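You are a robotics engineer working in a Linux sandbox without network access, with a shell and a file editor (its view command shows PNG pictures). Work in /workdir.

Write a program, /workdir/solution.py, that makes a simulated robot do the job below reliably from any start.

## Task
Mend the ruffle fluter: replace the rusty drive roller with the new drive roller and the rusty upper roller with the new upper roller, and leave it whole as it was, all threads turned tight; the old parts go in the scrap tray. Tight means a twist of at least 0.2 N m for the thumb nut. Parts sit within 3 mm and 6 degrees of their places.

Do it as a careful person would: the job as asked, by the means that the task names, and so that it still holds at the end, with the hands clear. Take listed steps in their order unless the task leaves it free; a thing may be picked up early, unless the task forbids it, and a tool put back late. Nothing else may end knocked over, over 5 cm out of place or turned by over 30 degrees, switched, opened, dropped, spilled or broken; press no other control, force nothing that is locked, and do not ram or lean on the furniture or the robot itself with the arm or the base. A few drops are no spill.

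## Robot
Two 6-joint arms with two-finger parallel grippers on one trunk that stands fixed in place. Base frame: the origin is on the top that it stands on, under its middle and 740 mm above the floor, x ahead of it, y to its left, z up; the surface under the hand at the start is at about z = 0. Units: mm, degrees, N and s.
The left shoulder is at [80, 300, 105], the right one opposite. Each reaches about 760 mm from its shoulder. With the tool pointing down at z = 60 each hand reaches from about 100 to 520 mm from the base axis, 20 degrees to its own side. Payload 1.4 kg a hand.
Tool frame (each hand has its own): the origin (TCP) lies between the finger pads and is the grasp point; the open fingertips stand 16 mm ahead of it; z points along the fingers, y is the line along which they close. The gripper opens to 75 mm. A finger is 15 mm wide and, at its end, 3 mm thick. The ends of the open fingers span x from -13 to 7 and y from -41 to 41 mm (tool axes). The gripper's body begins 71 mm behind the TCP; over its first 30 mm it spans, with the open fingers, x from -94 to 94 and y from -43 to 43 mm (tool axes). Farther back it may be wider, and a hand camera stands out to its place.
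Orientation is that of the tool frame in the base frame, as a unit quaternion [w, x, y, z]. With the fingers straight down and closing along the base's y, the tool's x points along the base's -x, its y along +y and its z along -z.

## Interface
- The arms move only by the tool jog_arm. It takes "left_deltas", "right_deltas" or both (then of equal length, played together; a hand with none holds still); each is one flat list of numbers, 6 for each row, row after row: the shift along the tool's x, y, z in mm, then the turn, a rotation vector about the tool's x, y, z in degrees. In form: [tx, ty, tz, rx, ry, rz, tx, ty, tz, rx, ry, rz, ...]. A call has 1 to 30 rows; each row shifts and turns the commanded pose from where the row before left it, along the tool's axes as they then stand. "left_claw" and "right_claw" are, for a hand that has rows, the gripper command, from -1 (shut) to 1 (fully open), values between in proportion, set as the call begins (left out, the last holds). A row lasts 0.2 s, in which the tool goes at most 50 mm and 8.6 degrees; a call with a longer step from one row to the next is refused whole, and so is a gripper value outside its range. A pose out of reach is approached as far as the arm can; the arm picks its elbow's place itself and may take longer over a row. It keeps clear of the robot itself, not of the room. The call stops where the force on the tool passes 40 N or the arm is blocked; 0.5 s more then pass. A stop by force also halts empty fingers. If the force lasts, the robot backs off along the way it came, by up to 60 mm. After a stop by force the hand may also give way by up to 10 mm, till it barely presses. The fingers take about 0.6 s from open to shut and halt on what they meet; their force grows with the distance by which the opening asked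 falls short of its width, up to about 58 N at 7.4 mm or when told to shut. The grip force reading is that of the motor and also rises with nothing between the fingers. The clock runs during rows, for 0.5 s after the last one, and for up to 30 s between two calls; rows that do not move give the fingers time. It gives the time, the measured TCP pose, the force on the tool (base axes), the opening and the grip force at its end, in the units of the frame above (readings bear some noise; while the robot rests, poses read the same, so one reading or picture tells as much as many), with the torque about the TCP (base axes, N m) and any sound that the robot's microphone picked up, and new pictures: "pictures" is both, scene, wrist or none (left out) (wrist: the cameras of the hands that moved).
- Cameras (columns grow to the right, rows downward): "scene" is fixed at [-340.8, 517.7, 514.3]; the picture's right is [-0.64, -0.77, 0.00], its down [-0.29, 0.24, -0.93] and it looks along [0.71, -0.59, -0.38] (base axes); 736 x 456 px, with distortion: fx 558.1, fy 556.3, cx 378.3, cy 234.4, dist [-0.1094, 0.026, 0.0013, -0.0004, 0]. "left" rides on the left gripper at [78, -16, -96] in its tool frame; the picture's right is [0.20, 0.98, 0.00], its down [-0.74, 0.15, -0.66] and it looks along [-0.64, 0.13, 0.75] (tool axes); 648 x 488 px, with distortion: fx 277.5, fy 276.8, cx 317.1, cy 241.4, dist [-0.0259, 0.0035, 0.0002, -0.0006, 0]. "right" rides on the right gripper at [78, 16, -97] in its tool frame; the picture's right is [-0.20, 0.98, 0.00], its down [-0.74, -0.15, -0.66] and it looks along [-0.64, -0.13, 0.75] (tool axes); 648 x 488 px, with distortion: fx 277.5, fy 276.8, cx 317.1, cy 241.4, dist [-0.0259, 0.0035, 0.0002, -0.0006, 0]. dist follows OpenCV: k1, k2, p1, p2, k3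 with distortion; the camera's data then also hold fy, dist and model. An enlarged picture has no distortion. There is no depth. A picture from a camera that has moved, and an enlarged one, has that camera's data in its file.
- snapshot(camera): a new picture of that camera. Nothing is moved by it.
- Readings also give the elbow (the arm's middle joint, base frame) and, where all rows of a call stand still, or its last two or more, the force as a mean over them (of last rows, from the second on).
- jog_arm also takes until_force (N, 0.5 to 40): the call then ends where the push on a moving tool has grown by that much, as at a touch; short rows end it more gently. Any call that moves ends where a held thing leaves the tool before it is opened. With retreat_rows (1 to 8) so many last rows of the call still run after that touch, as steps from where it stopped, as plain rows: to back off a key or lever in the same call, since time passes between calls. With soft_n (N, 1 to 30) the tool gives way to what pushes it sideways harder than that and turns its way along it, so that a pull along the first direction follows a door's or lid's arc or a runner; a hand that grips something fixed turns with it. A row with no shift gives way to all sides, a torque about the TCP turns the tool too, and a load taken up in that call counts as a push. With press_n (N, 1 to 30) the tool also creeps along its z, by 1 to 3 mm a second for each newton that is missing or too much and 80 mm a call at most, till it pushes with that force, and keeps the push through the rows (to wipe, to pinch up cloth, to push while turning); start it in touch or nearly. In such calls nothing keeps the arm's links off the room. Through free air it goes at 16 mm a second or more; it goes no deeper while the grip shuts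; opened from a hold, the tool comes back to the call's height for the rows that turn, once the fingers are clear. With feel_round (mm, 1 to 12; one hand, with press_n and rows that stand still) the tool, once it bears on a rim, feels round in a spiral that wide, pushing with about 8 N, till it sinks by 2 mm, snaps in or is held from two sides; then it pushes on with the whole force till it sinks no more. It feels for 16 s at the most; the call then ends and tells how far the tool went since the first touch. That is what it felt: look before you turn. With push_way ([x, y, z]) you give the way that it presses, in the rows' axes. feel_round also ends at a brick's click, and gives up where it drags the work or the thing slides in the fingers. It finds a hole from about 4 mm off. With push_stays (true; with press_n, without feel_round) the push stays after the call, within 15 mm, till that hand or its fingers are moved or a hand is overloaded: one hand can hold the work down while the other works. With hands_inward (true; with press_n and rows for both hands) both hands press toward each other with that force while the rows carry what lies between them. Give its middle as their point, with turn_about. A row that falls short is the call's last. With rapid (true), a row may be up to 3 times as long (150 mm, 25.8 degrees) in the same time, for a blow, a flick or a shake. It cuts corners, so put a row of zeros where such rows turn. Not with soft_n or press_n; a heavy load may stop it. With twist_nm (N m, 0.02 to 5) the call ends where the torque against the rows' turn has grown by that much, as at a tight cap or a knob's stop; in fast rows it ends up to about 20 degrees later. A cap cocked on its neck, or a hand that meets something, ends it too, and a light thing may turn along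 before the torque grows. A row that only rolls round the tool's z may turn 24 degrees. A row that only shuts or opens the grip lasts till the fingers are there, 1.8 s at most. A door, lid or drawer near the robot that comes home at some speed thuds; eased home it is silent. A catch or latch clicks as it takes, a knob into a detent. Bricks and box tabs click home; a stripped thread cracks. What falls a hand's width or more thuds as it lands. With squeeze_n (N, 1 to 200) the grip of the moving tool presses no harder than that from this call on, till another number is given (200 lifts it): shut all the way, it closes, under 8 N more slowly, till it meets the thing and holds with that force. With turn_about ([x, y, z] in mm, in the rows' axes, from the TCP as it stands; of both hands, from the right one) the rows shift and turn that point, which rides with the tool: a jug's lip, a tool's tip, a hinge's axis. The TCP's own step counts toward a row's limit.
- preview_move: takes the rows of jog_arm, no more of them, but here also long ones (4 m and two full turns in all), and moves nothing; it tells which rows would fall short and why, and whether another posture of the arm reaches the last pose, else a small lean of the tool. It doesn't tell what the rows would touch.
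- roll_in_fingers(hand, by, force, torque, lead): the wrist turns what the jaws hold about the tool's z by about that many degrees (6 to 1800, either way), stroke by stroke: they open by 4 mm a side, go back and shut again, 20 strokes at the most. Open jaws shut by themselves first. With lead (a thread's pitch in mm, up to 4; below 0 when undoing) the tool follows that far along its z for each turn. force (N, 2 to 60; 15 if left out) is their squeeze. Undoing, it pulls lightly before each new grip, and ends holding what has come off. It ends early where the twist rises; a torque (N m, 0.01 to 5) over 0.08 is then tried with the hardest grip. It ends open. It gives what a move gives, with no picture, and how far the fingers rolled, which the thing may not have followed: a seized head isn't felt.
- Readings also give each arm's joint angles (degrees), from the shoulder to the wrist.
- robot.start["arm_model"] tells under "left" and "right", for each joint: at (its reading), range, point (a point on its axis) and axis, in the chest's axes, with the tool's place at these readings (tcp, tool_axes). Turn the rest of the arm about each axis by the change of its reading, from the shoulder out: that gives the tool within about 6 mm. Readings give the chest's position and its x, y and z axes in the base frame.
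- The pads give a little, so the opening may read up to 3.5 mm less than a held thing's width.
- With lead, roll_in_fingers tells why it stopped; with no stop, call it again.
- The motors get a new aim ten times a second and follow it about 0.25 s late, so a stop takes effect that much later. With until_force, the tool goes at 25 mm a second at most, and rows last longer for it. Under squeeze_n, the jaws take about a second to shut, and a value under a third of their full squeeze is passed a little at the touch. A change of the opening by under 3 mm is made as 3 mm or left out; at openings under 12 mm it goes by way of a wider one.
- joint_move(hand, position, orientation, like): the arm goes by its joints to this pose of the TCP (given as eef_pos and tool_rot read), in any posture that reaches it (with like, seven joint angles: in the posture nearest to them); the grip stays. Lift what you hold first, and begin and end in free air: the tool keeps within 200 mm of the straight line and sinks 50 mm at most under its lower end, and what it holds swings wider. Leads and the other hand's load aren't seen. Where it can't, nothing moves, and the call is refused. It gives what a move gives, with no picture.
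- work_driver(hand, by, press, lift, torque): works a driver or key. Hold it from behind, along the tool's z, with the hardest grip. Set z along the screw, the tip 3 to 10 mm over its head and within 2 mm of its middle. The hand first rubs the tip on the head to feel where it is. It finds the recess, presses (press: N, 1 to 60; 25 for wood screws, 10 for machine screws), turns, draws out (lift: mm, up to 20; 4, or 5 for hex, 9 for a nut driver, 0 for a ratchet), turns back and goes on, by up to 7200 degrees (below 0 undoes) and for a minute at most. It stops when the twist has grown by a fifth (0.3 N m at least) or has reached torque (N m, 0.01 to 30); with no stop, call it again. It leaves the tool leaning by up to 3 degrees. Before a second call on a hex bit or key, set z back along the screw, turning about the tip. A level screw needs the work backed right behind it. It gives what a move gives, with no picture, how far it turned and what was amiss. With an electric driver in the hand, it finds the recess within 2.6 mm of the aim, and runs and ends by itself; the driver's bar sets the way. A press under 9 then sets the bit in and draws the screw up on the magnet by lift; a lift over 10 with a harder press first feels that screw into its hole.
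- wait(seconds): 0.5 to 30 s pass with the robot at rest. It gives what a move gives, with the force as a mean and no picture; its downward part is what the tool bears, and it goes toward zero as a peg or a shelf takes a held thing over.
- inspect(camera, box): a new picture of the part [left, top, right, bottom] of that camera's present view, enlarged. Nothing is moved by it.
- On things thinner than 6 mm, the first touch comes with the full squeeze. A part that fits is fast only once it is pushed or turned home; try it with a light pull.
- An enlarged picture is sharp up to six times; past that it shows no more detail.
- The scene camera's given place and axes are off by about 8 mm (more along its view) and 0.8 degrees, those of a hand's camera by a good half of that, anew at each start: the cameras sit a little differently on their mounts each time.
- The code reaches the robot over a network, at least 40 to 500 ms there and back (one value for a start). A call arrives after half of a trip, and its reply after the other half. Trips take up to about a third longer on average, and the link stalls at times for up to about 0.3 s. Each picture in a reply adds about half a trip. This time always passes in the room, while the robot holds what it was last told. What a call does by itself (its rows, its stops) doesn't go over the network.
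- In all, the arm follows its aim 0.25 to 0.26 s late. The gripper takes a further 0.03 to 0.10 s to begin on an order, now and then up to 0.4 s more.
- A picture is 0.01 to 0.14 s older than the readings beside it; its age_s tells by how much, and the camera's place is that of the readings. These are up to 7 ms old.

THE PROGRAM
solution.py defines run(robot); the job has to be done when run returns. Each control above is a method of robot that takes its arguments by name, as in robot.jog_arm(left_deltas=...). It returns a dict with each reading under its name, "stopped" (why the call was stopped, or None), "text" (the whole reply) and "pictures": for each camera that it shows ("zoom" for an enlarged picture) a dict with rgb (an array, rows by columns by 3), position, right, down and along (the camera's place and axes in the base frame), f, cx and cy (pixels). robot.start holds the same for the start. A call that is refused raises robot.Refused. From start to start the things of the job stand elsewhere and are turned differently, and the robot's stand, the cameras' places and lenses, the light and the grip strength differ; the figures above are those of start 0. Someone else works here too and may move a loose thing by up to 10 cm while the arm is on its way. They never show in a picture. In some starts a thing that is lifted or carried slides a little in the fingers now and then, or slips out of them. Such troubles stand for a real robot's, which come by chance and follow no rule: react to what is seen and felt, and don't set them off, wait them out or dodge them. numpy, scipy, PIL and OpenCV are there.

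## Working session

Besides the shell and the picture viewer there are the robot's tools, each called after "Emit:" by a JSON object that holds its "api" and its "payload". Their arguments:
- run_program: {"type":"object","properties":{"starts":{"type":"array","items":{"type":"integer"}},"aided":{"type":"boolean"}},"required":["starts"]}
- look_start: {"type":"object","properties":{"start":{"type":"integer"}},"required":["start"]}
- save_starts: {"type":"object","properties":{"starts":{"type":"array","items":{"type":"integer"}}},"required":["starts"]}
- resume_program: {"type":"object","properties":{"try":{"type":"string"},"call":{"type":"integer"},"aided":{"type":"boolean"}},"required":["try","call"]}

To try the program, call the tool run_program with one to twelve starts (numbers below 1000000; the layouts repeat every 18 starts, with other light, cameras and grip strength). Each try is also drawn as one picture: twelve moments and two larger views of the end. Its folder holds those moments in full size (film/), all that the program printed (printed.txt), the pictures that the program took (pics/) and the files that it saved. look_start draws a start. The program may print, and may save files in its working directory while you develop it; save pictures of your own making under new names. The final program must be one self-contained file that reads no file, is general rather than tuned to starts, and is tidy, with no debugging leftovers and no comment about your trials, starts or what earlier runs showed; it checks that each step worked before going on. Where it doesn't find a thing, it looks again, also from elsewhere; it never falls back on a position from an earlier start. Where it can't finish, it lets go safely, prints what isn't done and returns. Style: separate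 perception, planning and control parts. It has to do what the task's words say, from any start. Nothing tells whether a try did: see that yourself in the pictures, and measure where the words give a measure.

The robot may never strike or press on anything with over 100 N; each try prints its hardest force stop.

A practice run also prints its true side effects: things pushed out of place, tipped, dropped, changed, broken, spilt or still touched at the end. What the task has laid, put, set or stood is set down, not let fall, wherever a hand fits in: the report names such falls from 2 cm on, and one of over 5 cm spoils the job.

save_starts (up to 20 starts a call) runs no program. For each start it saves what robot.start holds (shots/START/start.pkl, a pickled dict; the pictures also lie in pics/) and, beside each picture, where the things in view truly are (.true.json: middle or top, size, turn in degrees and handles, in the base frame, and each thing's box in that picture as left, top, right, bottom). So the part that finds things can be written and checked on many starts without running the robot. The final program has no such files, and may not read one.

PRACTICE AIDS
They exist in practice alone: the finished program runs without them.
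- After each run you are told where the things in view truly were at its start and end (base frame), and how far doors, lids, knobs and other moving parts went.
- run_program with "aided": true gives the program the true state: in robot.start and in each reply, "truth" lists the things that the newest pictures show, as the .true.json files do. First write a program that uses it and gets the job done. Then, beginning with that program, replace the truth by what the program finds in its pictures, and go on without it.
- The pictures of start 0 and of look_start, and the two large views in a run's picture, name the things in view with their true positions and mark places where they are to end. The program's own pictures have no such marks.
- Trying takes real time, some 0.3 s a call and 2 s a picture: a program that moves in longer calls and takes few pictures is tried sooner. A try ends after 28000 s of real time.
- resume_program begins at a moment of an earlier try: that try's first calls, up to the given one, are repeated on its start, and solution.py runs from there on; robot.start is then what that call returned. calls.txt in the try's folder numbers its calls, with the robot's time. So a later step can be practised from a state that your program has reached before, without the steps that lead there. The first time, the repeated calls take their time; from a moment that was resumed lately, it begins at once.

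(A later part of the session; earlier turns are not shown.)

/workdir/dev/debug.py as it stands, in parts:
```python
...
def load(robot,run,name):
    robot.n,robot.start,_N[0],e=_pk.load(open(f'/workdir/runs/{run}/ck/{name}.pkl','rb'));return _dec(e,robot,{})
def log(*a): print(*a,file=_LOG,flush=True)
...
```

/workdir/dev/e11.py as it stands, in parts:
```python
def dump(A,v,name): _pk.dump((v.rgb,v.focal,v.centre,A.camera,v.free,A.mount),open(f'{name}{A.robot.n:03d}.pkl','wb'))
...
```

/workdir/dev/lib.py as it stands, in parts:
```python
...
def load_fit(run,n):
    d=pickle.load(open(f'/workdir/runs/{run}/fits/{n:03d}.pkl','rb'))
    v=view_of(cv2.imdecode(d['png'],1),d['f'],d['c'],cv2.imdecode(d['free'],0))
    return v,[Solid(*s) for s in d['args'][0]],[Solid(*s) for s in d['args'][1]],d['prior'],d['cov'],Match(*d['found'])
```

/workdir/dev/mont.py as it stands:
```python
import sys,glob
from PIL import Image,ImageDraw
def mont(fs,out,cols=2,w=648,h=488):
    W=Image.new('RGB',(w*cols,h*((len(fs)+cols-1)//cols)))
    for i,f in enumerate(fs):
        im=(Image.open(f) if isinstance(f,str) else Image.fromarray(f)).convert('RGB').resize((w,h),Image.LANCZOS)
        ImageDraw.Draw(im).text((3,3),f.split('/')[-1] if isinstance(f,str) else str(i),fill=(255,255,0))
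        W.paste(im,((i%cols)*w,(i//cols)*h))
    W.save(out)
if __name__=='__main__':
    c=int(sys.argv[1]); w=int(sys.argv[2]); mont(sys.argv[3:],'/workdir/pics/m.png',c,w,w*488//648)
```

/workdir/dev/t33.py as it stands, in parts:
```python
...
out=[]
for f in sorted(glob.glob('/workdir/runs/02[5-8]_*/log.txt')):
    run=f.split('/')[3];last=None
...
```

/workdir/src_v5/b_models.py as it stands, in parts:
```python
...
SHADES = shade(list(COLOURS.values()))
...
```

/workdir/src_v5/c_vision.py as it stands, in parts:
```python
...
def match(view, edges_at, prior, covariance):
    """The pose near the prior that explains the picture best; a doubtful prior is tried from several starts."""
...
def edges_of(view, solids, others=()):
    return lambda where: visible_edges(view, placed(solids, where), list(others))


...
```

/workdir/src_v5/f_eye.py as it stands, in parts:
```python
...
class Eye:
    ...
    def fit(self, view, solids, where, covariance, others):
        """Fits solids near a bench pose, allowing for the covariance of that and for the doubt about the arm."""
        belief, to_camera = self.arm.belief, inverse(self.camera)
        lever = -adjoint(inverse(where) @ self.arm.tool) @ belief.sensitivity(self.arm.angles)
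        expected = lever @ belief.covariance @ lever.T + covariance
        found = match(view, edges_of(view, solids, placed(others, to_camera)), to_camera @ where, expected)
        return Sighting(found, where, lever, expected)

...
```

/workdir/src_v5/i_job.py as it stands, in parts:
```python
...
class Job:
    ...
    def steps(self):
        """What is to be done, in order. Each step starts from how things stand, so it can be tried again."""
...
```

```bash
cd /workdir && cat dev/mk.sh dev/debug.py dev/job.py dev/x7.py dev/plan1.py dev/lg.sh dev/ed.py
```

```text
#!/bin/bash
# usage: mk.sh [run step [until]] ; EXP=file adds an experiment
cd /workdir; cat src/*.py dev/debug.py dev/job.py > solution.py
if [ -n "$1" ] && [ "$1" != - ]; then echo "RESUME=('$1','$2')" >> solution.py; grep "CHECKPOINT $2 " runs/$1/log.txt; else echo "RESUME=None" >> solution.py; fi
echo "UNTIL=${3:-99}" >> solution.py
[ -n "$EXP" ] && cat dev/$EXP >> solution.py
python3 -m py_compile solution.py; date

# ---- development hooks
import pickle as _pk, os as _os, time as _time
_LOG=open('log.txt','w')
np.set_printoptions(suppress=True,linewidth=200,precision=2)
class Spy:
    def __init__(s,robot): s._r=robot;s.start=robot.start;s.Refused=robot.Refused;s.n=0;s.last=robot.start
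    def __getattr__(s,name):
        f=getattr(s._r,name)
        def call(**kw):
            o=f(**kw);s.n+=1;_rec(s.n,name,kw,o)
            if 'truth' in o: s.truth=o['truth']
            if name not in('snapshot','inspect'):
                s.last=o;h='left' if 'left_deltas' in kw or kw.get('hand')=='left' else 'right'
                extra=[l for l in o['text'].split('\n') if not l.startswith(('left_','right_','chest','time_s')) and 'joints allow' not in l]
                k={a:(b if 'deltas' not in a else (len(b)//6,np.reshape(b,(-1,6)).sum(0).round(1).tolist())) for a,b in kw.items()}
                log(f"  #{s.n} t{o.get('time_s')} {name} {k} -> p{o.get(h+'_eef_pos')} F{o.get(h+'_contact_force')} M{o.get(h+'_ft_torque')} op{o.get(h+'_opening')} g{o.get(h+'_gripper_force')} {o['stopped'] or ''} {' | '.join(extra)}")
            else: s.pic=next(iter(o['pictures'].values()))
            return o
        return call
def _rec(n,name,kw,o):
    _os.makedirs('rec',exist_ok=True);o=dict(o)
    if o.get('pictures'): o['pictures']={k:{**p,'rgb':cv2.imencode('.jpg',np.asarray(p['rgb']),[1,97,cv2.IMWRITE_JPEG_SAMPLING_FACTOR,cv2.IMWRITE_JPEG_SAMPLING_FACTOR_444])[1]} for k,p in o['pictures'].items()}
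    _pk.dump((name,kw,o),open(f'rec/{n:04d}.pkl','wb'))
def _enc(o,seen):
    if isinstance(o,Spy): return ('@robot',)
    if isinstance(o,tuple) and hasattr(o,'_fields'): return ('@nt',type(o).__name__,[_enc(x,seen) for x in o])
    if isinstance(o,(list,tuple)): return ('@seq',type(o).__name__,[_enc(x,seen) for x in o])
    if isinstance(o,dict): return ('@dict',[(_enc(k,seen),_enc(v,seen)) for k,v in o.items()])
    if type(o).__module__==Spy.__module__ and hasattr(o,'__dict__'):
        if id(o) in seen: return ('@ref',id(o))
        seen.add(id(o));return ('@obj',id(o),type(o).__name__,[(k,_enc(v,seen)) for k,v in o.__dict__.items()])
    return ('@raw',o)
def _dec(e,robot,seen):
    k=e[0]
    if k=='@robot': return robot
    if k=='@nt': return globals()[e[1]](*[_dec(x,robot,seen) for x in e[2]])
    if k=='@seq': return {'list':list,'tuple':tuple}[e[1]](_dec(x,robot,seen) for x in e[2])
    if k=='@dict': return {_dec(a,robot,seen):_dec(v,robot,seen) for a,v in e[1]}
    if k=='@ref': return seen[e[1]]
    if k=='@obj':
        o=seen[e[1]]=object.__new__(globals()[e[2]])
        for a,v in e[3]: o.__dict__[a]=_dec(v,robot,seen)
        return o
    return e[1]
def save(robot,name,state):
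    _os.makedirs('ck',exist_ok=True);log(f'CHECKPOINT {name} call {robot.n}')
    _pk.dump((robot.n,robot.start,_N[0],_enc(state,set())),open(f'ck/{name}.pkl','wb'))
def load(robot,run,name):
    robot.n,robot.start,_N[0],e=_pk.load(open(f'/workdir/runs/{run}/ck/{name}.pkl','rb'));return _dec(e,robot,{})
def log(*a): print(*a,file=_LOG,flush=True)
_match=match;_edges_of=edges_of;_N=[0]
def edges_of(view,solids,others=()):
    f=_edges_of(view,solids,others);f.args=([tuple(s) for s in solids],[tuple(s) for s in others]);return f
def match(view,edges_at,prior,cov):
    t=_time.time();m=_match(view,edges_at,prior,cov);_N[0]+=1;_os.makedirs('fits',exist_ok=True)
    log(f'  fit{_N[0]} score {m.score:.2f} n{m.count} f{view.focal:.0f} d{twist_of(inverse(prior)@m.pose).round(1)} sd{np.sqrt(np.diag(m.covariance)).round(1)} {_time.time()-t:.1f}s')
    im=((view.rgb/255.)**.7*255).astype(np.uint8)
    for p in edges_at(m.pose).pixels: cv2.circle(im,tuple((p*8).astype(int)),8,(0,255,255),-1,cv2.LINE_AA,3)
    cv2.imwrite(f'fits/{_N[0]:03d}.jpg',im[...,::-1])
    if hasattr(edges_at,'args'):
        _pk.dump(dict(png=cv2.imencode('.png',view.rgb)[1],free=cv2.imencode('.png',view.free)[1],f=view.focal,c=view.centre,args=edges_at.args,prior=prior,cov=cov,found=tuple(m)),open(f'fits/{_N[0]:03d}.pkl','wb'))
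    return m

# ---- development runner
_DEPTH=[0];_JOB=[None]
def _short(a):
    if isinstance(a,(Arm,)): return a.hand
    if isinstance(a,Thing): return a.name
    if isinstance(a,np.ndarray): return str(twist_of(a).round(1).tolist()) if a.shape==(4,4) else str(a.round(1).tolist())
    if isinstance(a,float): return f'{a:.1f}'
    if isinstance(a,(View,)): return 'view'
    if isinstance(a,(tuple,list)): return '('+','.join(_short(x) for x in a)+')'
    if callable(a): return ''
    return str(a)
_ORG=[None]
def _truth(job,th):
    r=job.arms[0].robot;T=getattr(r,'truth',None)
    if not T or th.pose is None: return ''
    if _ORG[0] is None: _ORG[0]=_origin(job)
    key={'yoke':'fluter yoke','cradle':'roller cradle'}.get(th.name,'thumb nut' if 'nut' in th.name else th.name)
    c=apply(th.pose,(th.low+th.high)/2)+_ORG[0]
    c=[(np.linalg.norm(c-t['centre']),(c-t['centre']).round(1).tolist(),t['tilt']) for t in T if t['name']==key and 'centre' in t]
    return f' err{min(c)[1]} tilt{min(c)[2]}' if c else ' (no truth)'
def _origin(job):
    o=inverse(job.arms[0].belief.robot_frame)[:3,3];return np.array([260 if o[0]<285 else 310,50*round(o[1]/50),0])
def _wrap(cls,name):
    f=getattr(cls,name)
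    def g(self,*a,**k):
        quiet=cls is not Job or name in('gauge','check_held','swing','use','expect','locate','insist','in_tray')
        if not quiet: log('>'*(_DEPTH[0]+1),name,*map(_short,a))
        _DEPTH[0]+=1
        try: o=f(self,*a,**k)
        except Trouble as e:
            if not hasattr(e,'told'): log('!!',name,e,'call',_JOB[0].arms[0].robot.n);e.told=1
            raise
        finally: _DEPTH[0]-=1
        th=[x for x in a if isinstance(x,Thing)]
        if (cls is Eye or name=='seat') and th: log('  =',name,th[0].name,_short(o),_short(th[0].pose),_truth(_JOB[0],th[0]),('grip '+_short(th[0].grip)) if th[0].holder else '')
        if cls is Planner: log('  =',name,_short(o))
        if name=='anchor' and not o: log('  = anchor False')
        return o
    setattr(cls,name,g)
for _n,_f in list(Job.__dict__.items()):
    if callable(_f) and not _n.startswith('_') and _n!='steps': _wrap(Job,_n)
for _n in('spot','gauge','sight','anchor'): _wrap(Eye,_n)
_wrap(Planner,'transfer')
_steps=Job.steps
def run_dev(robot,resume=None,until=99):
    robot=Spy(robot);first=0;job=None
    if resume: job,first=load(robot,*resume)
    init=Job.__init__
    def steps(self):
        _JOB[0]=self
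        def mk(i,step):
            def go():
                if i<first or i>until: return
                step()
                if i<12: save(robot,str(i+1),(self,i+1))
            return go
        return [(n,mk(i,s)) for i,(n,s) in enumerate(_steps(self))]
    Job.steps=steps
    if job is not None:
        def init(self,r): self.__dict__=job.__dict__
        Job.__init__=init
    _run(robot)
_run=run
def run(robot): run_dev(robot,RESUME,UNTIL)

# ---- fault injection: (step index, kind, argument)
def _claim():
    for i in range(100):
        try: _os.close(_os.open(f'/workdir/dev/claims/{i}',_os.O_CREAT|_os.O_EXCL));return i
        except FileExistsError: pass
_FAULTS=PLAN[_claim()%len(PLAN)];log('FAULTS',_FAULTS)
_ARMED=[None];_STEP=[-1];_FAULTS=list(_FAULTS)
_insist=Job.insist
def insist(self,step):
    _STEP[0]+=1
    for f in [f for f in _FAULTS if f[0]==_STEP[0] and f[1]=='move']:
        _FAULTS.remove(f);th=getattr(self.scene,f[2]);log('!! INJECT',f)
        self.scene.update(th,flat(*f[3][:2])@th.pose@flat(0,0,0,f[3][2]))
    return _insist(self,step)
Job.insist=insist
_hover=Job.hover
def hover(self,arm,part,where):
    for f in [f for f in _FAULTS if f[0]==_STEP[0] and f[1]=='drop'][:1]:
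        _FAULTS.remove(f);self.use(arm);_ARMED[0]=f[2]
    return _hover(self,arm,part,where)
Job.hover=hover
_follow=Arm.follow
def follow(self,path,**k):
    if _ARMED[0] is None: return _follow(self,path,**k)
    n=int(round(_ARMED[0]*len(path)));log('!! INJECT drop',_ARMED[0],n,len(path));_ARMED[0]=None
    if n: _follow(self,path[:n],**k)
    self.grip(min(75,self.opening+22));self.robot.wait(seconds=1.5);self.grip(0)
    return 'slipped' if self.opening<EMPTY_OPENING else _follow(self,path[n:] or path[-1:],**k)
Arm.follow=follow
PLAN=[[(4,'drop',.55),(8,'drop',.6)],[(4,'drop',0),(7,'drop',0)],[(5,'drop',0),(9,'drop',.6)],[(6,'drop',.5),(10,'drop',1)],
[(7,'drop',.6),(11,'drop',.7)],[(8,'drop',1),(3,'drop',0)],[(9,'drop',1),(2,'drop',.1)],[(7,'drop',1),(5,'drop',.55)],
[(7,'move','cradle',(-50,-60,20)),(5,'move','tray',(50,-50,10)),(9,'move','yoke',(-30,80,25))],[(6,'drop',0),(8,'drop',0)],
[(7,'move','new_drive',(-80,-40,20)),(8,'drop',.8),(6,'move','tray',(-60,50,-10))],[(6,'drop',.25),(11,'drop',1)]]
#!/bin/bash
sed -e "s/'\(left\|right\)_deltas'://; s/jog_arm //; s/\(_claw': -\?[01]\.[0-9]\?[0-9]\?\)[0-9]*/\1/; s/np.float64//g; s/array//g; s/(1, \[0.0, 0.0, 0.0, 0.0, 0.0, 0.0\])//" "$@" | cut -c1-${W:-220}
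def sub(p,*pairs):
    p='/workdir/src/'+p;s=open(p).read()
    for a,b in pairs:
        assert s.count(a)==1,(p,a,s.count(a))
        s=s.replace(a,b)
    open(p,'w').write(s)
def between(p,a,b,new):
    p='/workdir/src/'+p;s=open(p).read();i=s.index(a);j=s.index(b,i) if b else len(s)
    open(p,'w').write(s[:i]+new+s[j:])
```

```bash
cd /workdir && sed -n 440,530p runs/028_start47/log.txt | W=170 dev/lg.sh | grep -v "^  #" | head -70
```

```text
>> scrap rusty drive roller
>>> pick rusty drive roller ([-27.0, -276.5, 21.4, -3.9, 0.5, -14.9],[-32.0, -295.4, 21.6, -0.6, -4.1, 165.1])
>>>> reach_for rusty drive roller ([-27.0, -276.5, 21.4, -3.9, 0.5, -14.9],[-32.0, -295.4, 21.6, -0.6, -4.1, 165.1])
  = transfer (right,[-0.0, -1.0, 5.9, -122.0, 122.0, 10.7],[-27.0, -276.5, 21.4, -3.9, 0.5, -14.9],True)
  fit103 score 0.69 n539 f278 d[ 5.8 -0.1  3.3  0.6 -0.5 -0.4] sd[0.1 0.2 0.2 0.1 0.1 0.1] 2.2s
  fit104 score 0.69 n146 f448 d[ 0.3 -0.1  0.1 -0.  -0.   0.3] sd[0.1 0.5 0.3 0.2 0.2 0.1] 0.8s
  = spot rusty drive roller True [0.3, -0.1, 52.1, -0.0, 0.0, 0.2]  err[0.3, 0.1, 0.1] tilt90 
  fit105 score 0.53 n431 f278 d[-4.   0.4  0.2 -0.1  0.   0.5] sd[0.1 0.2 0.1 0.1 0.1 0.1] 2.3s
  fit106 score 0.79 n121 f327 d[ 0.   0.2  0.3  0.1 -0.   0.1] sd[0.1 0.7 0.3 0.2 0.2 0.2] 1.2s
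  = spot rusty drive roller True [0.3, 0.1, 52.3, 0.0, 0.0, 0.3]  err[0.4, 0.3, 0.3] tilt90 
>>>> lift right rusty drive roller
>>> hover right rusty drive roller [-27.0, -276.5, 141.4, -3.9, 0.5, -14.9]
!! INJECT drop 0.25 4 15
!! hover a part slipped from the right hand call 301
>> free_hand
>> scrap rusty drive roller
>>>>> search rusty drive roller [8.7, -28.6, 172.6, 1.8, -1.3, -1.3]
>>>>>> look_for rusty drive roller right [-13.4, -78.4, 190.0, -64.8, 158.3, 5.3] 0.2
  fit107 score 0.82 n493 f278 d[ 3.2 -2.8 -1.6 -0.4 -0.2 -0.1] sd[0.1 0.1 0.3 0.1 0.1 0.1] 1.7s
  fit108 score 0.26 n204 f467 d[12.1  5.2  0.   0.   0.  -0.3] sd[0.3 0.8 0.4 0.2 0.2 0.3] 2.3s
  fit109 score 0.18 n276 f323 d[ 40.1 -35.3   0.3  -0.1  -0.1  -4.3] sd[0.9 0.2 0.4 0.2 0.2 0.6] 1.0s
  fit110 score 0.27 n204 f466 d[12.6 -2.8  0.   0.   0.   0. ] sd[0.3 0.5 0.4 0.2 0.2 0.3] 1.3s
  fit111 score 0.60 n232 f622 d[  1.2 -17.8  -0.9   0.   -0.1   0.8] sd[0.3 0.5 0.4 0.2 0.2 0.2] 2.0s
  fit112 score 0.72 n236 f622 d[-1.8  1.5  0.2 -0.  -0.3  5.3] sd[0.3 0.6 0.5 0.2 0.2 0.2] 1.9s
  = sight rusty drive roller None [0.3, 0.1, 52.3, 0.0, 0.0, 0.3]  err[109.4, -128.7, 30.3] tilt89 
>>>>>> look_for rusty drive roller right [15.3, -83.0, 190.0, -134.3, 104.1, 7.2] 0.2
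  fit113 score 0.89 n529 f278 d[-1.4  4.4  1.1  0.6  0.3 -0.1] sd[0.1 0.1 0.2 0.1 0.1 0.1] 1.1s
  fit114 score 0.16 n180 f448 d[29.8 31.4  0.   0.  -0.  -3.4] sd[0.4 0.8 0.4 0.2 0.2 0.2] 4.0s
  fit115 score 0.27 n257 f303 d[  4.2 -10.4   0.2  -0.1  -0.1  -3.7] sd[0.2 0.5 0.4 0.2 0.2 0.3] 5.3s
  fit116 score 0.14 n178 f446 d[30.  31.9  0.   0.  -0.  -3.1] sd[0.3 1.  0.4 0.2 0.2 0.2] 3.6s
  fit117 score 0.33 n234 f474 d[12.9 20.4  1.2 -0.  -0.1  1.8] sd[0.3 0.4 0.4 0.2 0.2 0.2] 4.8s
  fit118 score 0.31 n202 f474 d[-12.9 -34.9  -2.   -0.    0.1  -1.8] sd[0.3 1.1 0.4 0.2 0.2 0.3] 3.0s
  fit119 score 0.29 n231 f474 d[12.9 21.5  1.3  0.  -0.1  1.9] sd[0.2 0.6 0.4 0.2 0.2 0.2] 3.8s
  fit120 score 0.36 n218 f474 d[-12.7 -26.6  -1.7  -0.    0.1  -2.2] sd[0.2 0.4 0.4 0.2 0.2 0.2] 3.1s
  fit121 score 0.52 n149 f755 d[ 3.  11.2  0.7 -0.   0.2 -2.8] sd[0.3 0.8 0.4 0.2 0.2 0.3] 3.3s
  fit122 score 0.48 n112 f755 d[-2.6  1.4  0.1 -0.  -0.1  1.3] sd[0.4 4.8 0.6 0.2 0.2 0.4] 3.0s
  fit123 score 0.22 n175 f755 d[-3.1 -5.2 -0.3  0.   0.2 -2.7] sd[0.3 0.6 0.4 0.2 0.2 0.3] 2.7s
  fit124 score 0.19 n129 f755 d[ 3.3 -3.5 -0.2  0.  -0.1  1.4] sd[0.3 0.9 0.4 0.2 0.2 0.7] 1.2s
  fit125 score 0.36 n217 f474 d[ 1.8 -1.1 -3.4 -1.1  0.  -0.3] sd[0.9 0.6 1.8 1.  3.  0.4] 2.2s
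  = sight rusty drive roller [-89.0, -22.3, 31.8] [0.3, 0.1, 52.3, 0.0, 0.0, 0.3]  err[109.4, -128.7, 30.3] tilt89 
>>>>>> look_for rusty drive roller right [-96.8, -61.1, 190.0, -84.8, 150.7, 5.9] 0.2
  fit126 score 0.83 n533 f278 d[ 2.2 -0.2  1.8  0.1 -0.4  0.2] sd[0.2 0.1 0.2 0.1 0.1 0.1] 0.8s
  fit127 score 0.25 n221 f537 d[ 0.6  1.6  0.  -0.  -0.  -0.3] sd[0.4 0.3 0.4 0.2 0.2 0.4] 2.7s
  fit128 score 0.20 n200 f405 d[41.5  5.2 -1.  -0.1 -0.1 -2. ] sd[1.  0.3 0.4 0.2 0.2 0.5] 2.6s
  fit129 score 0.26 n221 f534 d[ 1.2  1.8 -0.  -0.   0.   0.1] sd[0.4 0.3 0.4 0.2 0.2 0.4] 3.5s
  fit130 score 0.31 n227 f631 d[  8.9 -23.6  -1.5  -0.   -0.2   3.6] sd[0.4 0.4 0.4 0.2 0.2 0.3] 2.9s
  fit131 score 0.65 n252 f631 d[-14.7  49.3   3.1  -0.   -0.6  10.5] sd[0.3 0.3 0.4 0.2 0.2 0.2] 2.2s
  fit132 score 0.52 n224 f694 d[ 1.2 41.6  2.6 -0.   0.1 -1.7] sd[0.4 0.3 0.4 0.2 0.2 0.2] 2.0s
  fit133 score 0.56 n245 f694 d[ -1.8 -61.6  -3.5  -0.   -0.2   3.9] sd[0.3 0.3 0.4 0.2 0.2 0.2] 2.9s
  fit134 score 0.10 n89 f604 d[ 14.8 -41.3  -2.5  -0.    0.3  -4.4] sd[1.  0.6 0.4 0.2 0.2 1.1] 2.2s
  fit135 score 0.09 n251 f604 d[ 28.7 -46.9  -2.7  -0.   -0.2   2.7] sd[0.4 0.5 0.5 0.2 0.2 0.4] 1.6s
  fit136 score 0.12 n93 f604 d[ 18.8 -48.1  -2.9  -0.    0.2  -4. ] sd[0.9 0.5 0.4 0.2 0.2 1. ] 2.1s
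  fit137 score 0.10 n229 f604 d[-14.2 -20.9  -1.2  -0.    0.1  -2.1] sd[0.5 0.7 0.5 0.2 0.2 0.4] 3.5s
  = sight rusty drive roller None [0.3, 0.1, 52.3, 0.0, 0.0, 0.3]  err[109.4, -128.7, 30.3] tilt89 
>>>>>> look_for rusty drive roller right [-41.1, -52.2, 190.0, 22.9, 168.4, 3.5] 0.1
  fit138 score 0.83 n449 f278 d[-2.1 -1.9 -2.  -0.4  0.4  0.1] sd[0.1 0.1 0.2 0.1 0.1 0.1] 2.1s
  fit139 score 0.29 n202 f429 d[ 5.4  0.9  0.   0.  -0.  -0.3] sd[0.3 0.8 0.4 0.2 0.2 0.3] 5.8s
  fit140 score 0.21 n210 f316 d[ 24.2 -16.1   0.    0.    0.1   1.6] sd[0.6 0.5 0.3 0.2 0.2 0.5] 4.2s
  fit141 score 0.34 n144 f429 d[ 5.9  0.   0.   0.   0.  -0. ] sd[ 0.3 12.9  0.4  0.2  0.2  0.4] 5.6s
  = sight rusty drive roller None [0.3, 0.1, 52.3, 0.0, 0.0, 0.3]  err[109.4, -128.7, 30.3] tilt89 
>>>>>> look_for rusty drive roller left [-35.2, 124.0, 190.0, 24.0, 167.7, -3.9] 0.1
>>>>>>>> withdraw right
  fit142 score 0.83 n531 f278 d[ 1.9 -0.3 -1.7 -0.1  0.1  0.1] sd[0.1 0.2 0.3 0.1 0.1 0.1] 6.9s
```

```bash
cd /workdir && ls runs/028_start47 runs/028_start47/film | head -40; cat dev/lib.py | head -60
```

```text
runs/028_start47:
calls.txt
ck
film
film.png
fits
log.txt
pics
printed.txt
rec
solution.py

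runs/028_start47/film:
00_0s.png
01_54s.png
02_117s.png
03_234s.png
04_366s.png
05_555s.png
06_763s.png
07_955s.png
08_1181s.png
09_1628s.png
10_2019s.png
11_2437s.png
import glob,pickle,sys
sys.path.insert(0,'/workdir/dev')
for _f in sorted(glob.glob('/workdir/src/[a-y]_*.py')): exec(compile(open(_f).read(),_f,'exec'))
np.set_printoptions(suppress=True,linewidth=200,precision=2)
from mont import mont
def overlay(view,edges,k=1,col=(0,255,255),im=None,gamma=1):
    if im is None: im=cv2.resize(((view.rgb/255.)**gamma*255).astype(np.uint8),None,fx=k,fy=k,interpolation=cv2.INTER_CUBIC)
    for p in edges.pixels: cv2.circle(im,tuple(((p+.5)*k*8-4).astype(int)),8,col,-1,cv2.LINE_AA,3)
    return im
def reading(r,h):
    w,x,y,z=r[h+'_tool_rot'];return pose(r[h+'_eef_pos'],Rotation.from_quat([x,y,z,w]).as_matrix())
def calib(pic,r,h):
    v=View(pic);nom=inverse(camera_pose(pic))@reading(r,h);op=r[h+'_opening']
    A=adjoint(inverse(nom));m=match(v,lambda T:finger_edges(v,T,op),nom,A@spread(4,4,4,.3,.3,.3)@A.T)
    return v,nom,m
def recs(run):
    return {int(f[-8:-4]):pickle.load(open(f,'rb')) for f in sorted(glob.glob(f'/workdir/runs/{run}/rec/*.pkl'))}
def pic_of(o):
    p=dict(next(iter(o['pictures'].values())));p['rgb']=cv2.imdecode(p['rgb'],1);return p
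def view_of(rgb,f,c,free=None):
    v=object.__new__(View);v.rgb=rgb;v.focal=f;v.centre=c;v.size=np.array(rgb.shape[1::-1]);v.free=np.ones(rgb.shape[:2],np.uint8) if free is None else free;v._blurred={};v.tint=(0,0);return v
def wire(v,solids,im=None,col=(255,255,0),k=1):
    if im is None: im=cv2.resize(v.rgb,None,fx=k,fy=k,interpolation=cv2.INTER_CUBIC)
    P=np.vstack([outline(s,1.5)[:,0] for s in solids]);P=P[v.shows(P)];d,_=cast(solids,P);P=P[d>1-.6/P[:,2]]
    for p in v.project(P): cv2.circle(im,tuple(((p+.5)*k*8-4).astype(int)),6,col,-1,cv2.LINE_AA,3)
    return im
def load_fit(run,n):
    d=pickle.load(open(f'/workdir/runs/{run}/fits/{n:03d}.pkl','rb'))
    v=view_of(cv2.imdecode(d['png'],1),d['f'],d['c'],cv2.imdecode(d['free'],0))
    return v,[Solid(*s) for s in d['args'][0]],[Solid(*s) for s in d['args'][1]],d['prior'],d['cov'],Match(*d['found'])
```

```bash
cd /workdir && python3 dev/mont.py 3 480 runs/028_start47/fits/{107,111,112,126,131,132}.jpg
```

```text
(no output)
```

View /workdir/pics/m.png

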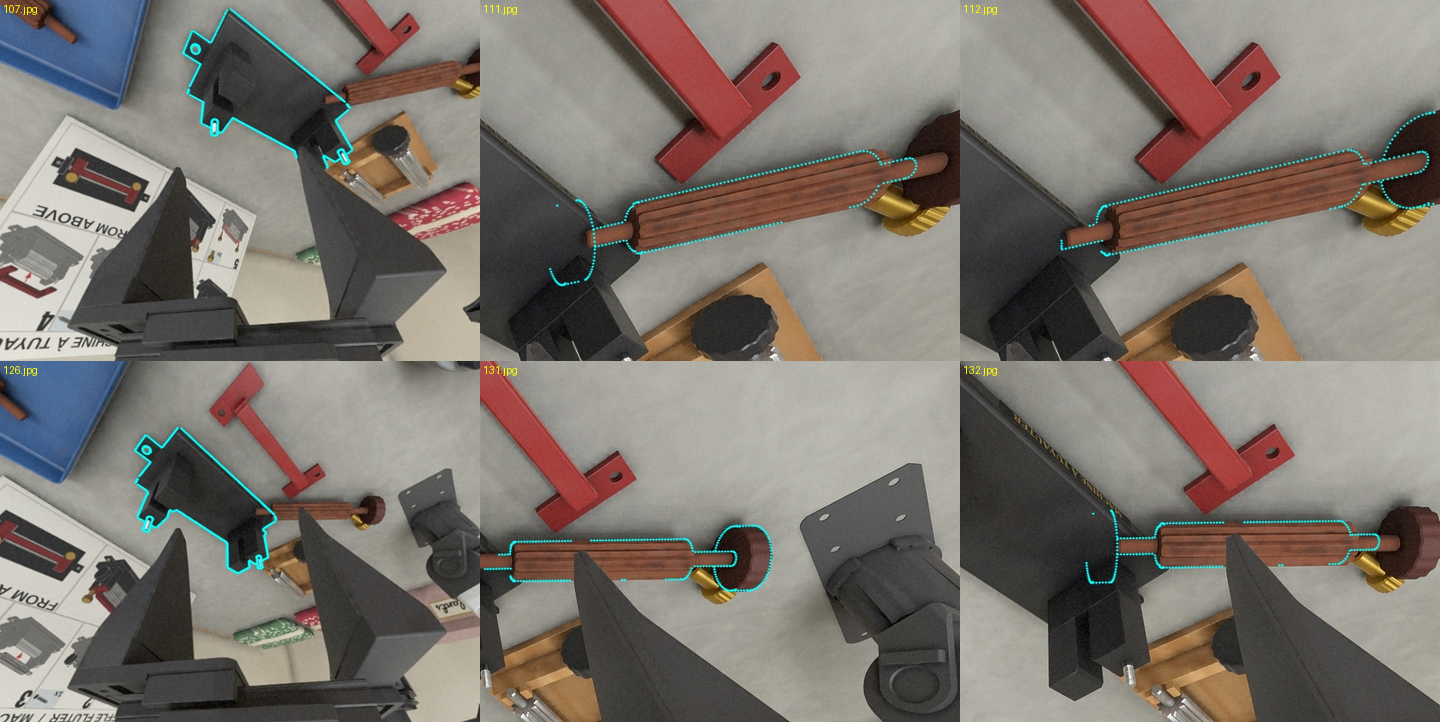

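```bash
cd /workdir && grep -n "!!" runs/028_start54/log.txt | head -5; n=$(grep -n "!!" runs/028_start54/log.txt | grep -v INJECT | head -1 | cut -d: -f1); sed -n "$((n-6)),$((n+40))p" runs/028_start54/log.txt | W=150 dev/lg.sh | grep -v "^  #"
```

```text
195:!! expect the left thumb nut is not where it was call 110
260:!! expect the left thumb nut is not where it was call 154
287:!! expect the left thumb nut is not where it was call 169
313:!! expect the left thumb nut is not where it was call 183
338:!! expect the left thumb nut is not where it was call 196
>>>>> regrip left left thumb nut [-21.9, 75.7, 135.4, 84.7, 146.7, -8.9] 80 -60 True
  fit90 score 0.68 n572 f278 d[-3.9 -1.8 -0.7  0.   0.4 -0.4] sd[0.1 0.2 0.3 0.1 0.1 0.1] 0.9s
  fit91 score 0.47 n70 f1049 d[-0.1  0.   0.3 -0.  -0.   0. ] sd[0.2 0.3 0.5 0.2 0.2 0.1] 0.1s
  = spot left thumb nut False [-21.0, 74.0, 95.3, -0.0, 0.0, -0.0]  err[0.0, 0.0, 0.3] tilt0 
!! expect the left thumb nut is not where it was call 110
>> free_hand
>> take_off left thumb nut
>>>> search left thumb nut [-21.0, 74.0, 95.3, -0.0, 0.0, -0.0]
>>>>> look_for left thumb nut right [-35.0, 30.0, 190.0, -72.9, 156.5, 5.1] 0.2
>>>>>>> withdraw left
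  fit92 score 0.73 n581 f278 d[-1.3 -3.1 -2.8 -0.4  0.6 -0.5] sd[0.1 0.1 0.2 0.1 0.1 0.1] 1.7s
  fit93 score 0.84 n68 f744 d[-0.3 -0.3 -0.   0.  -0.   0. ] sd[0.3 0.4 0.4 0.2 0.2 8. ] 0.5s
  = sight left thumb nut [-21.3, 73.7, 112.3] [-21.3, 73.7, 95.3, -0.0, -0.0, 0.0]  err[-0.3, -0.3, 0.3] tilt0 
>>> pick left thumb nut ([-190.0, 240.0, 0.0, 0.0, 0.0, 0.0])
>>>> reach_for left thumb nut ([-190.0, 240.0, 0.0, 0.0, 0.0, 0.0])
  = transfer (left,[-1.0, 1.6, 40.4, 84.7, 146.7, -8.9],[-190.0, 240.0, 0.0, -0.0, 0.0, 30.0],True)
>>>>>> withdraw right
  fit94 score 0.75 n692 f278 d[ 4.   0.3  1.1 -0.1 -0.3  0.4] sd[0.1 0.2 0.3 0.1 0.1 0.1] 1.3s
  fit95 score 0.72 n64 f1073 d[ 0.2 -0.1  0.   0.  -0.  -0. ] sd[0.3 0.4 0.4 0.2 0.2 0.3] 0.2s
  = spot left thumb nut True [-21.2, 73.6, 95.4, -0.0, -0.0, 0.0]  err[-0.2, -0.4, 0.4] tilt0 
  fit96 score 0.75 n571 f278 d[-1.2 -0.3 -0.7  0.1  0.1 -0.1] sd[0.1 0.2 0.3 0.1 0.1 0.1] 1.8s
  fit97 score 0.81 n70 f931 d[ 0.1 -0.1  0.1 -0.   0.   0. ] sd[0.3 0.4 0.3 0.2 0.2 0.3] 0.2s
  = spot left thumb nut True [-21.0, 73.5, 95.4, -0.0, -0.0, 0.0]  err[-0.0, -0.5, 0.4] tilt0 
>>>> unscrew left left thumb nut [-1.0, 1.6, 40.4, 84.7, 146.7, -8.9]
>>>>> regrip left left thumb nut [-22.0, 75.7, 135.4, 84.7, 146.7, -8.9] 80 -60 True
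  fit98 score 0.65 n584 f278 d[-2.9 -0.4 -0.5  0.1  0.2 -0.3] sd[0.1 0.2 0.3 0.1 0.1 0.1] 2.0s
  fit99 score 0.51 n70 f1032 d[-0.1  0.   0.5 -0.  -0.   0. ] sd[0.2 0.3 0.5 0.2 0.2 0.1] 0.4s
  = spot left thumb nut True [-21.0, 74.0, 96.1, -0.0, -0.0, 0.0]  err[-0.1, 0.0, 1.1] tilt0 
```

```bash
cd /workdir && cat dev/t30.py; nproc; ls runs | wc -l; du -sh runs
```

```text
import glob,re,collections,numpy as np
S=collections.defaultdict(list)
for f in glob.glob('/workdir/runs/02[4-7]_*/log.txt'):
    last=[]
    for l in open(f):
        m=re.match(r'  fit\d+ score ([\d.]+) n(\d+)',l)
        if m: last.append((float(m[1]),int(m[2])));continue
        m=re.match(r'  = (spot|gauge) (.*?) (True|False) .*err\[(.*?)\]',l)
        if m and last:
            e=np.linalg.norm(eval(m[4]));n=m[2].replace('left ','').replace('right ','')
            S[m[1],n,m[3],'ok' if e<7 else 'off'].append(max(last)[0] if m[1]=='gauge' else last[-1][0])
        if l.startswith(('  = ','>','  #')): last=[]
for k in sorted(S): print(k,len(S[k]),np.percentile(S[k],[0,2,10,50]).round(2))
2
74
15G	runs
```

```bash
cd /workdir && df -h . | tail -1; cat > dev/t35.py <<'E'
from lib import *
import re
# low-scoring true nut fits over the runs
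L=[]
for f in glob.glob('/workdir/runs/02[5-8]_*/log.txt'):
    last=None;run=f.split('/')[-2]
    for l in open(f):
        m=re.match(r'  fit(\d+) score ([\d.]+) n(\d+)',l)
        if m: last=(float(m[2]),run,int(m[1]));continue
        m=re.match(r'  = (spot|gauge) (.*?) (True|False) .*err\[(.*?)\]',l)
        if m and last and 'nut' in m[2] and np.linalg.norm(eval(m[4]))<3: L.append(last+(m[1],))
L.sort();print(len(L));print(L[:24])
pickle.dump(L,open('/tmp/nutfits.pkl','wb'))
ims=[]
for s,run,n,k in L[:24]:
    v,sol,oth,prior,cov,found=load_fit(run,n)
    im=cv2.resize(v.rgb,(240,180));cv2.putText(im,f'{s} {run[-10:]} {n}',(2,12),0,.4,(255,255,0));ims.append(im)
cv2.imwrite('/workdir/pics/m.png',np.vstack([np.hstack(ims[i:i+6]) for i in range(0,24,6)])[...,::-1])
E
cd dev && python3 t35.py | cut -c1-600
```

```text
/dev/vda        252G   16G   66G  20% /
1039
[(0.34, '028_start54', 122, 'spot'), (0.36, '025_start30', 114, 'spot'), (0.36, '028_start54', 116, 'spot'), (0.36, '028_start54', 132, 'spot'), (0.37, '028_start54', 126, 'spot'), (0.38, '028_start54', 112, 'spot'), (0.4, '028_start54', 107, 'spot'), (0.43, '025_start21', 149, 'spot'), (0.44, '028_start54', 101, 'spot'), (0.46, '025_start19', 30, 'spot'), (0.46, '025_start22', 111, 'spot'), (0.47, '025_start25', 123, 'spot'), (0.47, '028_start54', 91, 'spot'), (0.51, '028_start54', 99, 'spot'), (0.53, '025_start25', 121, 'spot'), (0.55, '025_start22', 109, 'spot'), (0.61, '025_start21', 28, '
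```

View /workdir/pics/m.png

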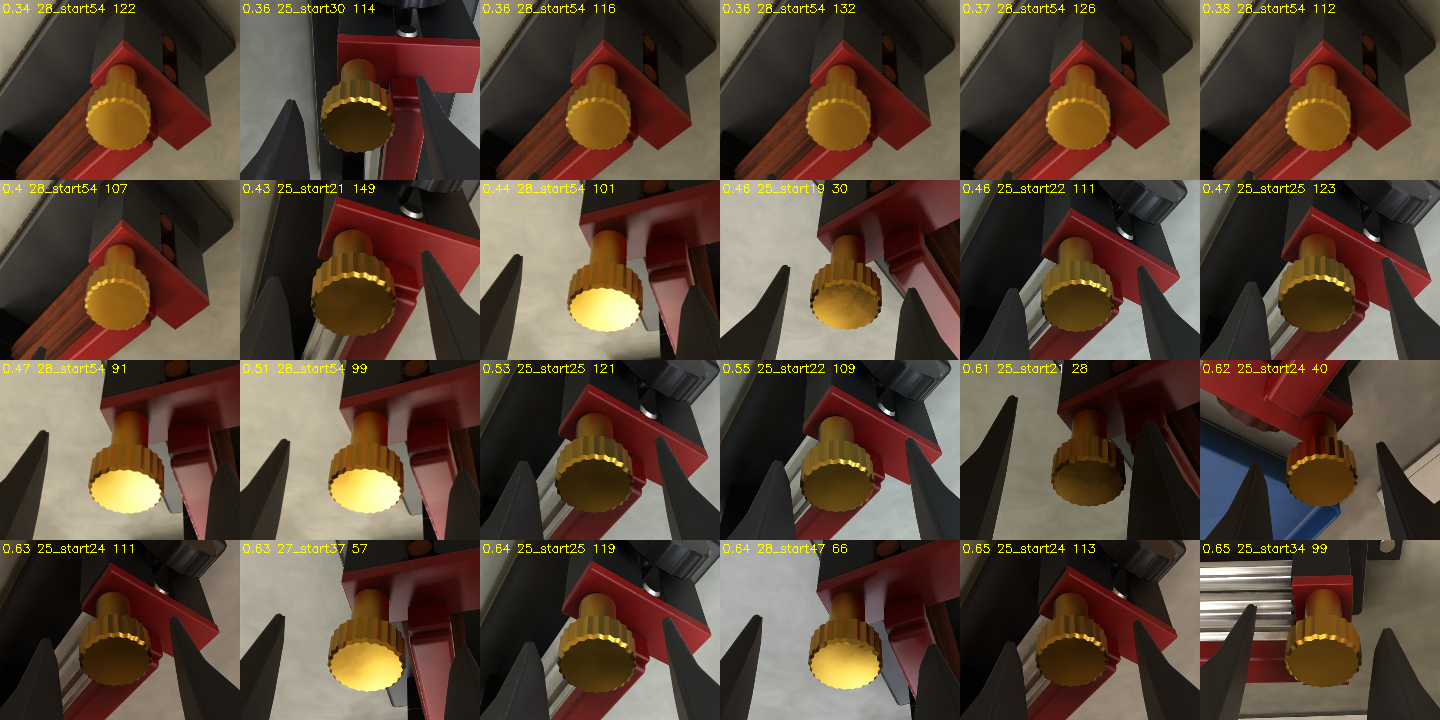

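```bash
cd /workdir/dev && cat > t36.py <<'E'
from lib import *
import lib
L=pickle.load(open('/tmp/nutfits.pkl','rb'));L=[x for x in L if x[1][:3] in('027','028')]
S=L[:22]+L[22::12]
orig=lib.edge_strength
BR=[SHADES[3]-s for s in SHADES]
def mk(g):
    def es(gradients,steps,sigma):
        isb=(np.abs(np.abs(steps[:,None,:])-np.abs(np.array(BR))[None]).sum(2)<1e-5).any(1)
        k=np.ones((len(steps),3));k[isb,0]=g
        return orig(gradients*k[:,None],steps*k,sigma)
    return es
R=[]
for s,run,n,k in S:
    v,sol,oth,prior,cov,found=load_fit(run,n);row=[s]
    for g in (1,.4,.15):
        lib.edge_strength=mk(g)
        m=lib.match(v,edges_of(v,sol,oth),prior,cov);row+=[m.score,np.linalg.norm((m.pose-found.pose)[:3,3])]
    R.append(row)
R=np.array(R);print(R[:22].round(2));print(np.percentile(R[22:],[2,10,50,90,98],axis=0).round(2))
E
time python3 t36.py
```

```text
[[0.34 0.34 0.   0.34 0.03 0.33 0.03]
 [0.36 0.36 0.   0.38 0.03 0.36 0.04]
 [0.36 0.36 0.   0.34 0.04 0.34 0.04]
 [0.37 0.37 0.   0.37 0.03 0.37 0.03]
 [0.38 0.38 0.   0.38 0.02 0.34 0.02]
 [0.4  0.4  0.   0.4  0.03 0.4  0.05]
 [0.44 0.44 0.   0.69 0.09 0.73 0.1 ]
 [0.47 0.47 0.   0.66 0.08 0.69 0.1 ]
 [0.51 0.51 0.   0.67 0.09 0.67 0.11]
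 [0.63 0.63 0.   0.78 0.09 0.78 0.1 ]
 [0.64 0.64 0.   0.83 0.05 0.81 0.05]
 [0.65 0.65 0.   0.76 0.03 0.76 0.05]
 [0.66 0.66 0.   0.87 0.08 0.9  0.09]
 [0.66 0.66 0.   0.7  0.15 0.71 0.14]
 [0.66 0.66 0.   0.81 0.03 0.81 0.03]
 [0.67 0.67 0.   0.76 0.03 0.73 0.04]
 [0.67 0.67 0.   0.9  0.07 0.91 0.08]
 [0.67 0.67 0.   0.8  0.03 0.81 0.04]
 [0.67 0.67 0.   0.76 0.32 0.85 0.45]
 [0.68 0.68 0.   0.83 0.01 0.82 0.02]
 [0.68 0.68 0.   0.84 0.07 0.84 0.08]
 [0.68 0.68 0.   0.71 0.03 0.76 0.03]]
[[0.72 0.72 0.   0.74 0.01 0.74 0.01]
 [0.78 0.78 0.   0.79 0.01 0.79 0.01]
 [0.9  0.9  0.   0.91 0.03 0.92 0.03]
 [1.   1.   0.   1.   0.08 1.   0.09]
 [1.   1.   0.   1.   0.43 1.   0.46]]
real	0m18.822s
user	0m18.694s
sys	0m0.348s
```

```bash
cd /workdir && n=$(grep -n "#357 " runs/028_start58/log.txt | cut -d: -f1); sed -n "$((n-14)),$((n+3))p" runs/028_start58/log.txt | W=200 dev/lg.sh; cd dev; python3 - <<'E'
from lib import *
for n in (355,356,357):
    name,kw,o=pickle.load(open(f'/workdir/runs/028_start58/rec/{n:04d}.pkl','rb'))
    for k in kw:
        if 'deltas' in k: print(n,np.reshape(kw[k],(-1,6)).round(1)[:12])
    print(o.get('left_joint angles'),o.get('right_joint angles'))
E
```

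```text
>>>> hover left rusty drive roller [-27.8, -277.9, 46.7, -3.8, 0.7, -15.1]
  #351 t661.0 { (5, [38.0, 8.6, 73.2, 4.7, 3.9, -1.4])} -> p[289.3, -202.6, 65.9] F[-0.4, -0.9, -1.6] M[0.17, -0.1, 0.02] op27.6 g51.9  left hand out of reach, approached as far as the arm can: row 5 
!! hover the left arm was held up call 351
>> free_hand
  #352 t661.8 { } -> p[289.3, -202.6, 65.8] F[0.1, -0.6, -1.8] M[0.15, -0.01, 0.04] op27.6 g52.2  
>>> lift left rusty drive roller
  #353 t662.9 { (2, [-3.2, -4.0, -16.8, -0.1, -0.1, 0.0])} -> p[288.3, -199.0, 72.2] F[-1.4, 0.9, -3.3] M[0.1, -0.11, 0.01] op27.6 g52.1  
>>> refuge left rusty drive roller
>>> set_down left rusty drive roller [-79.9, 253.9, 17.3, -3.1, -0.8, 27.4]
>>>> hover left rusty drive roller [-79.9, 253.9, 42.3, -3.1, -0.8, 27.4]
  #354 t677.3 { (30, [480.6, -23.9, -291.8, -21.6, 7.1, -35.8])} -> p[223.4, 316.6, 63.3] F[0.8, 1.6, 0.0] M[0.14, 0.22, -0.05] op27.6 g52.6  
  #355 t678.4 { (2, [16.9, -1.6, 34.5, 2.0, -0.4, 0.1])} -> p[223.4, 314.8, 26.1] F[-1.2, 2.0, -0.5] M[0.15, 0.23, 0.04] op27.6 g51.3  
  fit109 score 0.84 n150 f349 d[-0.1  0.5  0.1  0.3 -0.   0. ] sd[0.1 0.4 0.3 0.2 0.6 0.1] 1.4s
  = gauge rusty drive roller True [-79.4, 246.6, 20.0, -4.2, 1.3, 27.6]  err[-0.8, -1.0, -4.4] tilt86 grip [-19.3, 0.4, 11.9, -114.7, -115.5, 22.5]
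  #357 t682.2 { (21, [94.7, 264.9, 244.8, -144.5, -22.1, 74.3])} -> p[477.6, 404.6, 157.8] F[-2.4, -1.3, 1.6] M[0.13, 0.21, 0.03] op27.6 g52.6  left hand out of reach, approached as far as the arm can
!! set_down the left arm was held up call 357
>> free_hand
  #358 t684.4 { (13, [187.9, -268.5, 269.2, 90.4, 18.5, -44.6])} -> p[557.8, 432.8, 24.6] F[2.9, 0.7, -1.8] M[0.11, 0.14, -0.12] op27.6 g51.6 stopped in row 8 (left hand): the force on the tool passed
355 [[ 8.4 -0.9 17.3  1.  -0.2  0. ]
 [ 8.5 -0.7 17.2  1.  -0.2  0. ]]
[-17.8, -22.9, 0.0, 145.1, 55.0, 63.4, -79.3] [-22.6, -1.6, 0.0, 91.8, 83.8, 90.8, -23.7]
None None
357 [[ -8.9  21.4 -11.2  -7.2  -1.1   3.6]
 [ -7.6  23.2  -8.2  -7.2  -1.1   3.6]
 [ -6.3  24.5  -5.1  -7.2  -1.1   3.6]
 [ -4.8  25.2  -1.9  -7.2  -1.1   3.6]
 [ -3.2  25.5   1.4  -7.2  -1.1   3.6]
 [ -1.5  25.3   4.6  -7.2  -1.1   3.6]
 [  0.2  24.6   7.8  -7.2  -1.1   3.6]
 [  1.9  23.3  10.8  -7.2  -1.1   3.6]
 [  3.5  21.6  13.5  -7.2  -1.1   3.6]
 [  5.1  19.5  16.   -7.2  -1.1   3.6]
 [  6.6  17.   18.2  -7.2  -1.1   3.6]
 [  8.   14.1  20.   -7.2  -1.1   3.6]]
[-18.6, 11.0, 0.0, 155.2, -82.5, 64.2, -78.4] [-22.6, -1.6, 0.0, 91.8, 83.8, 90.8, -23.7]
```

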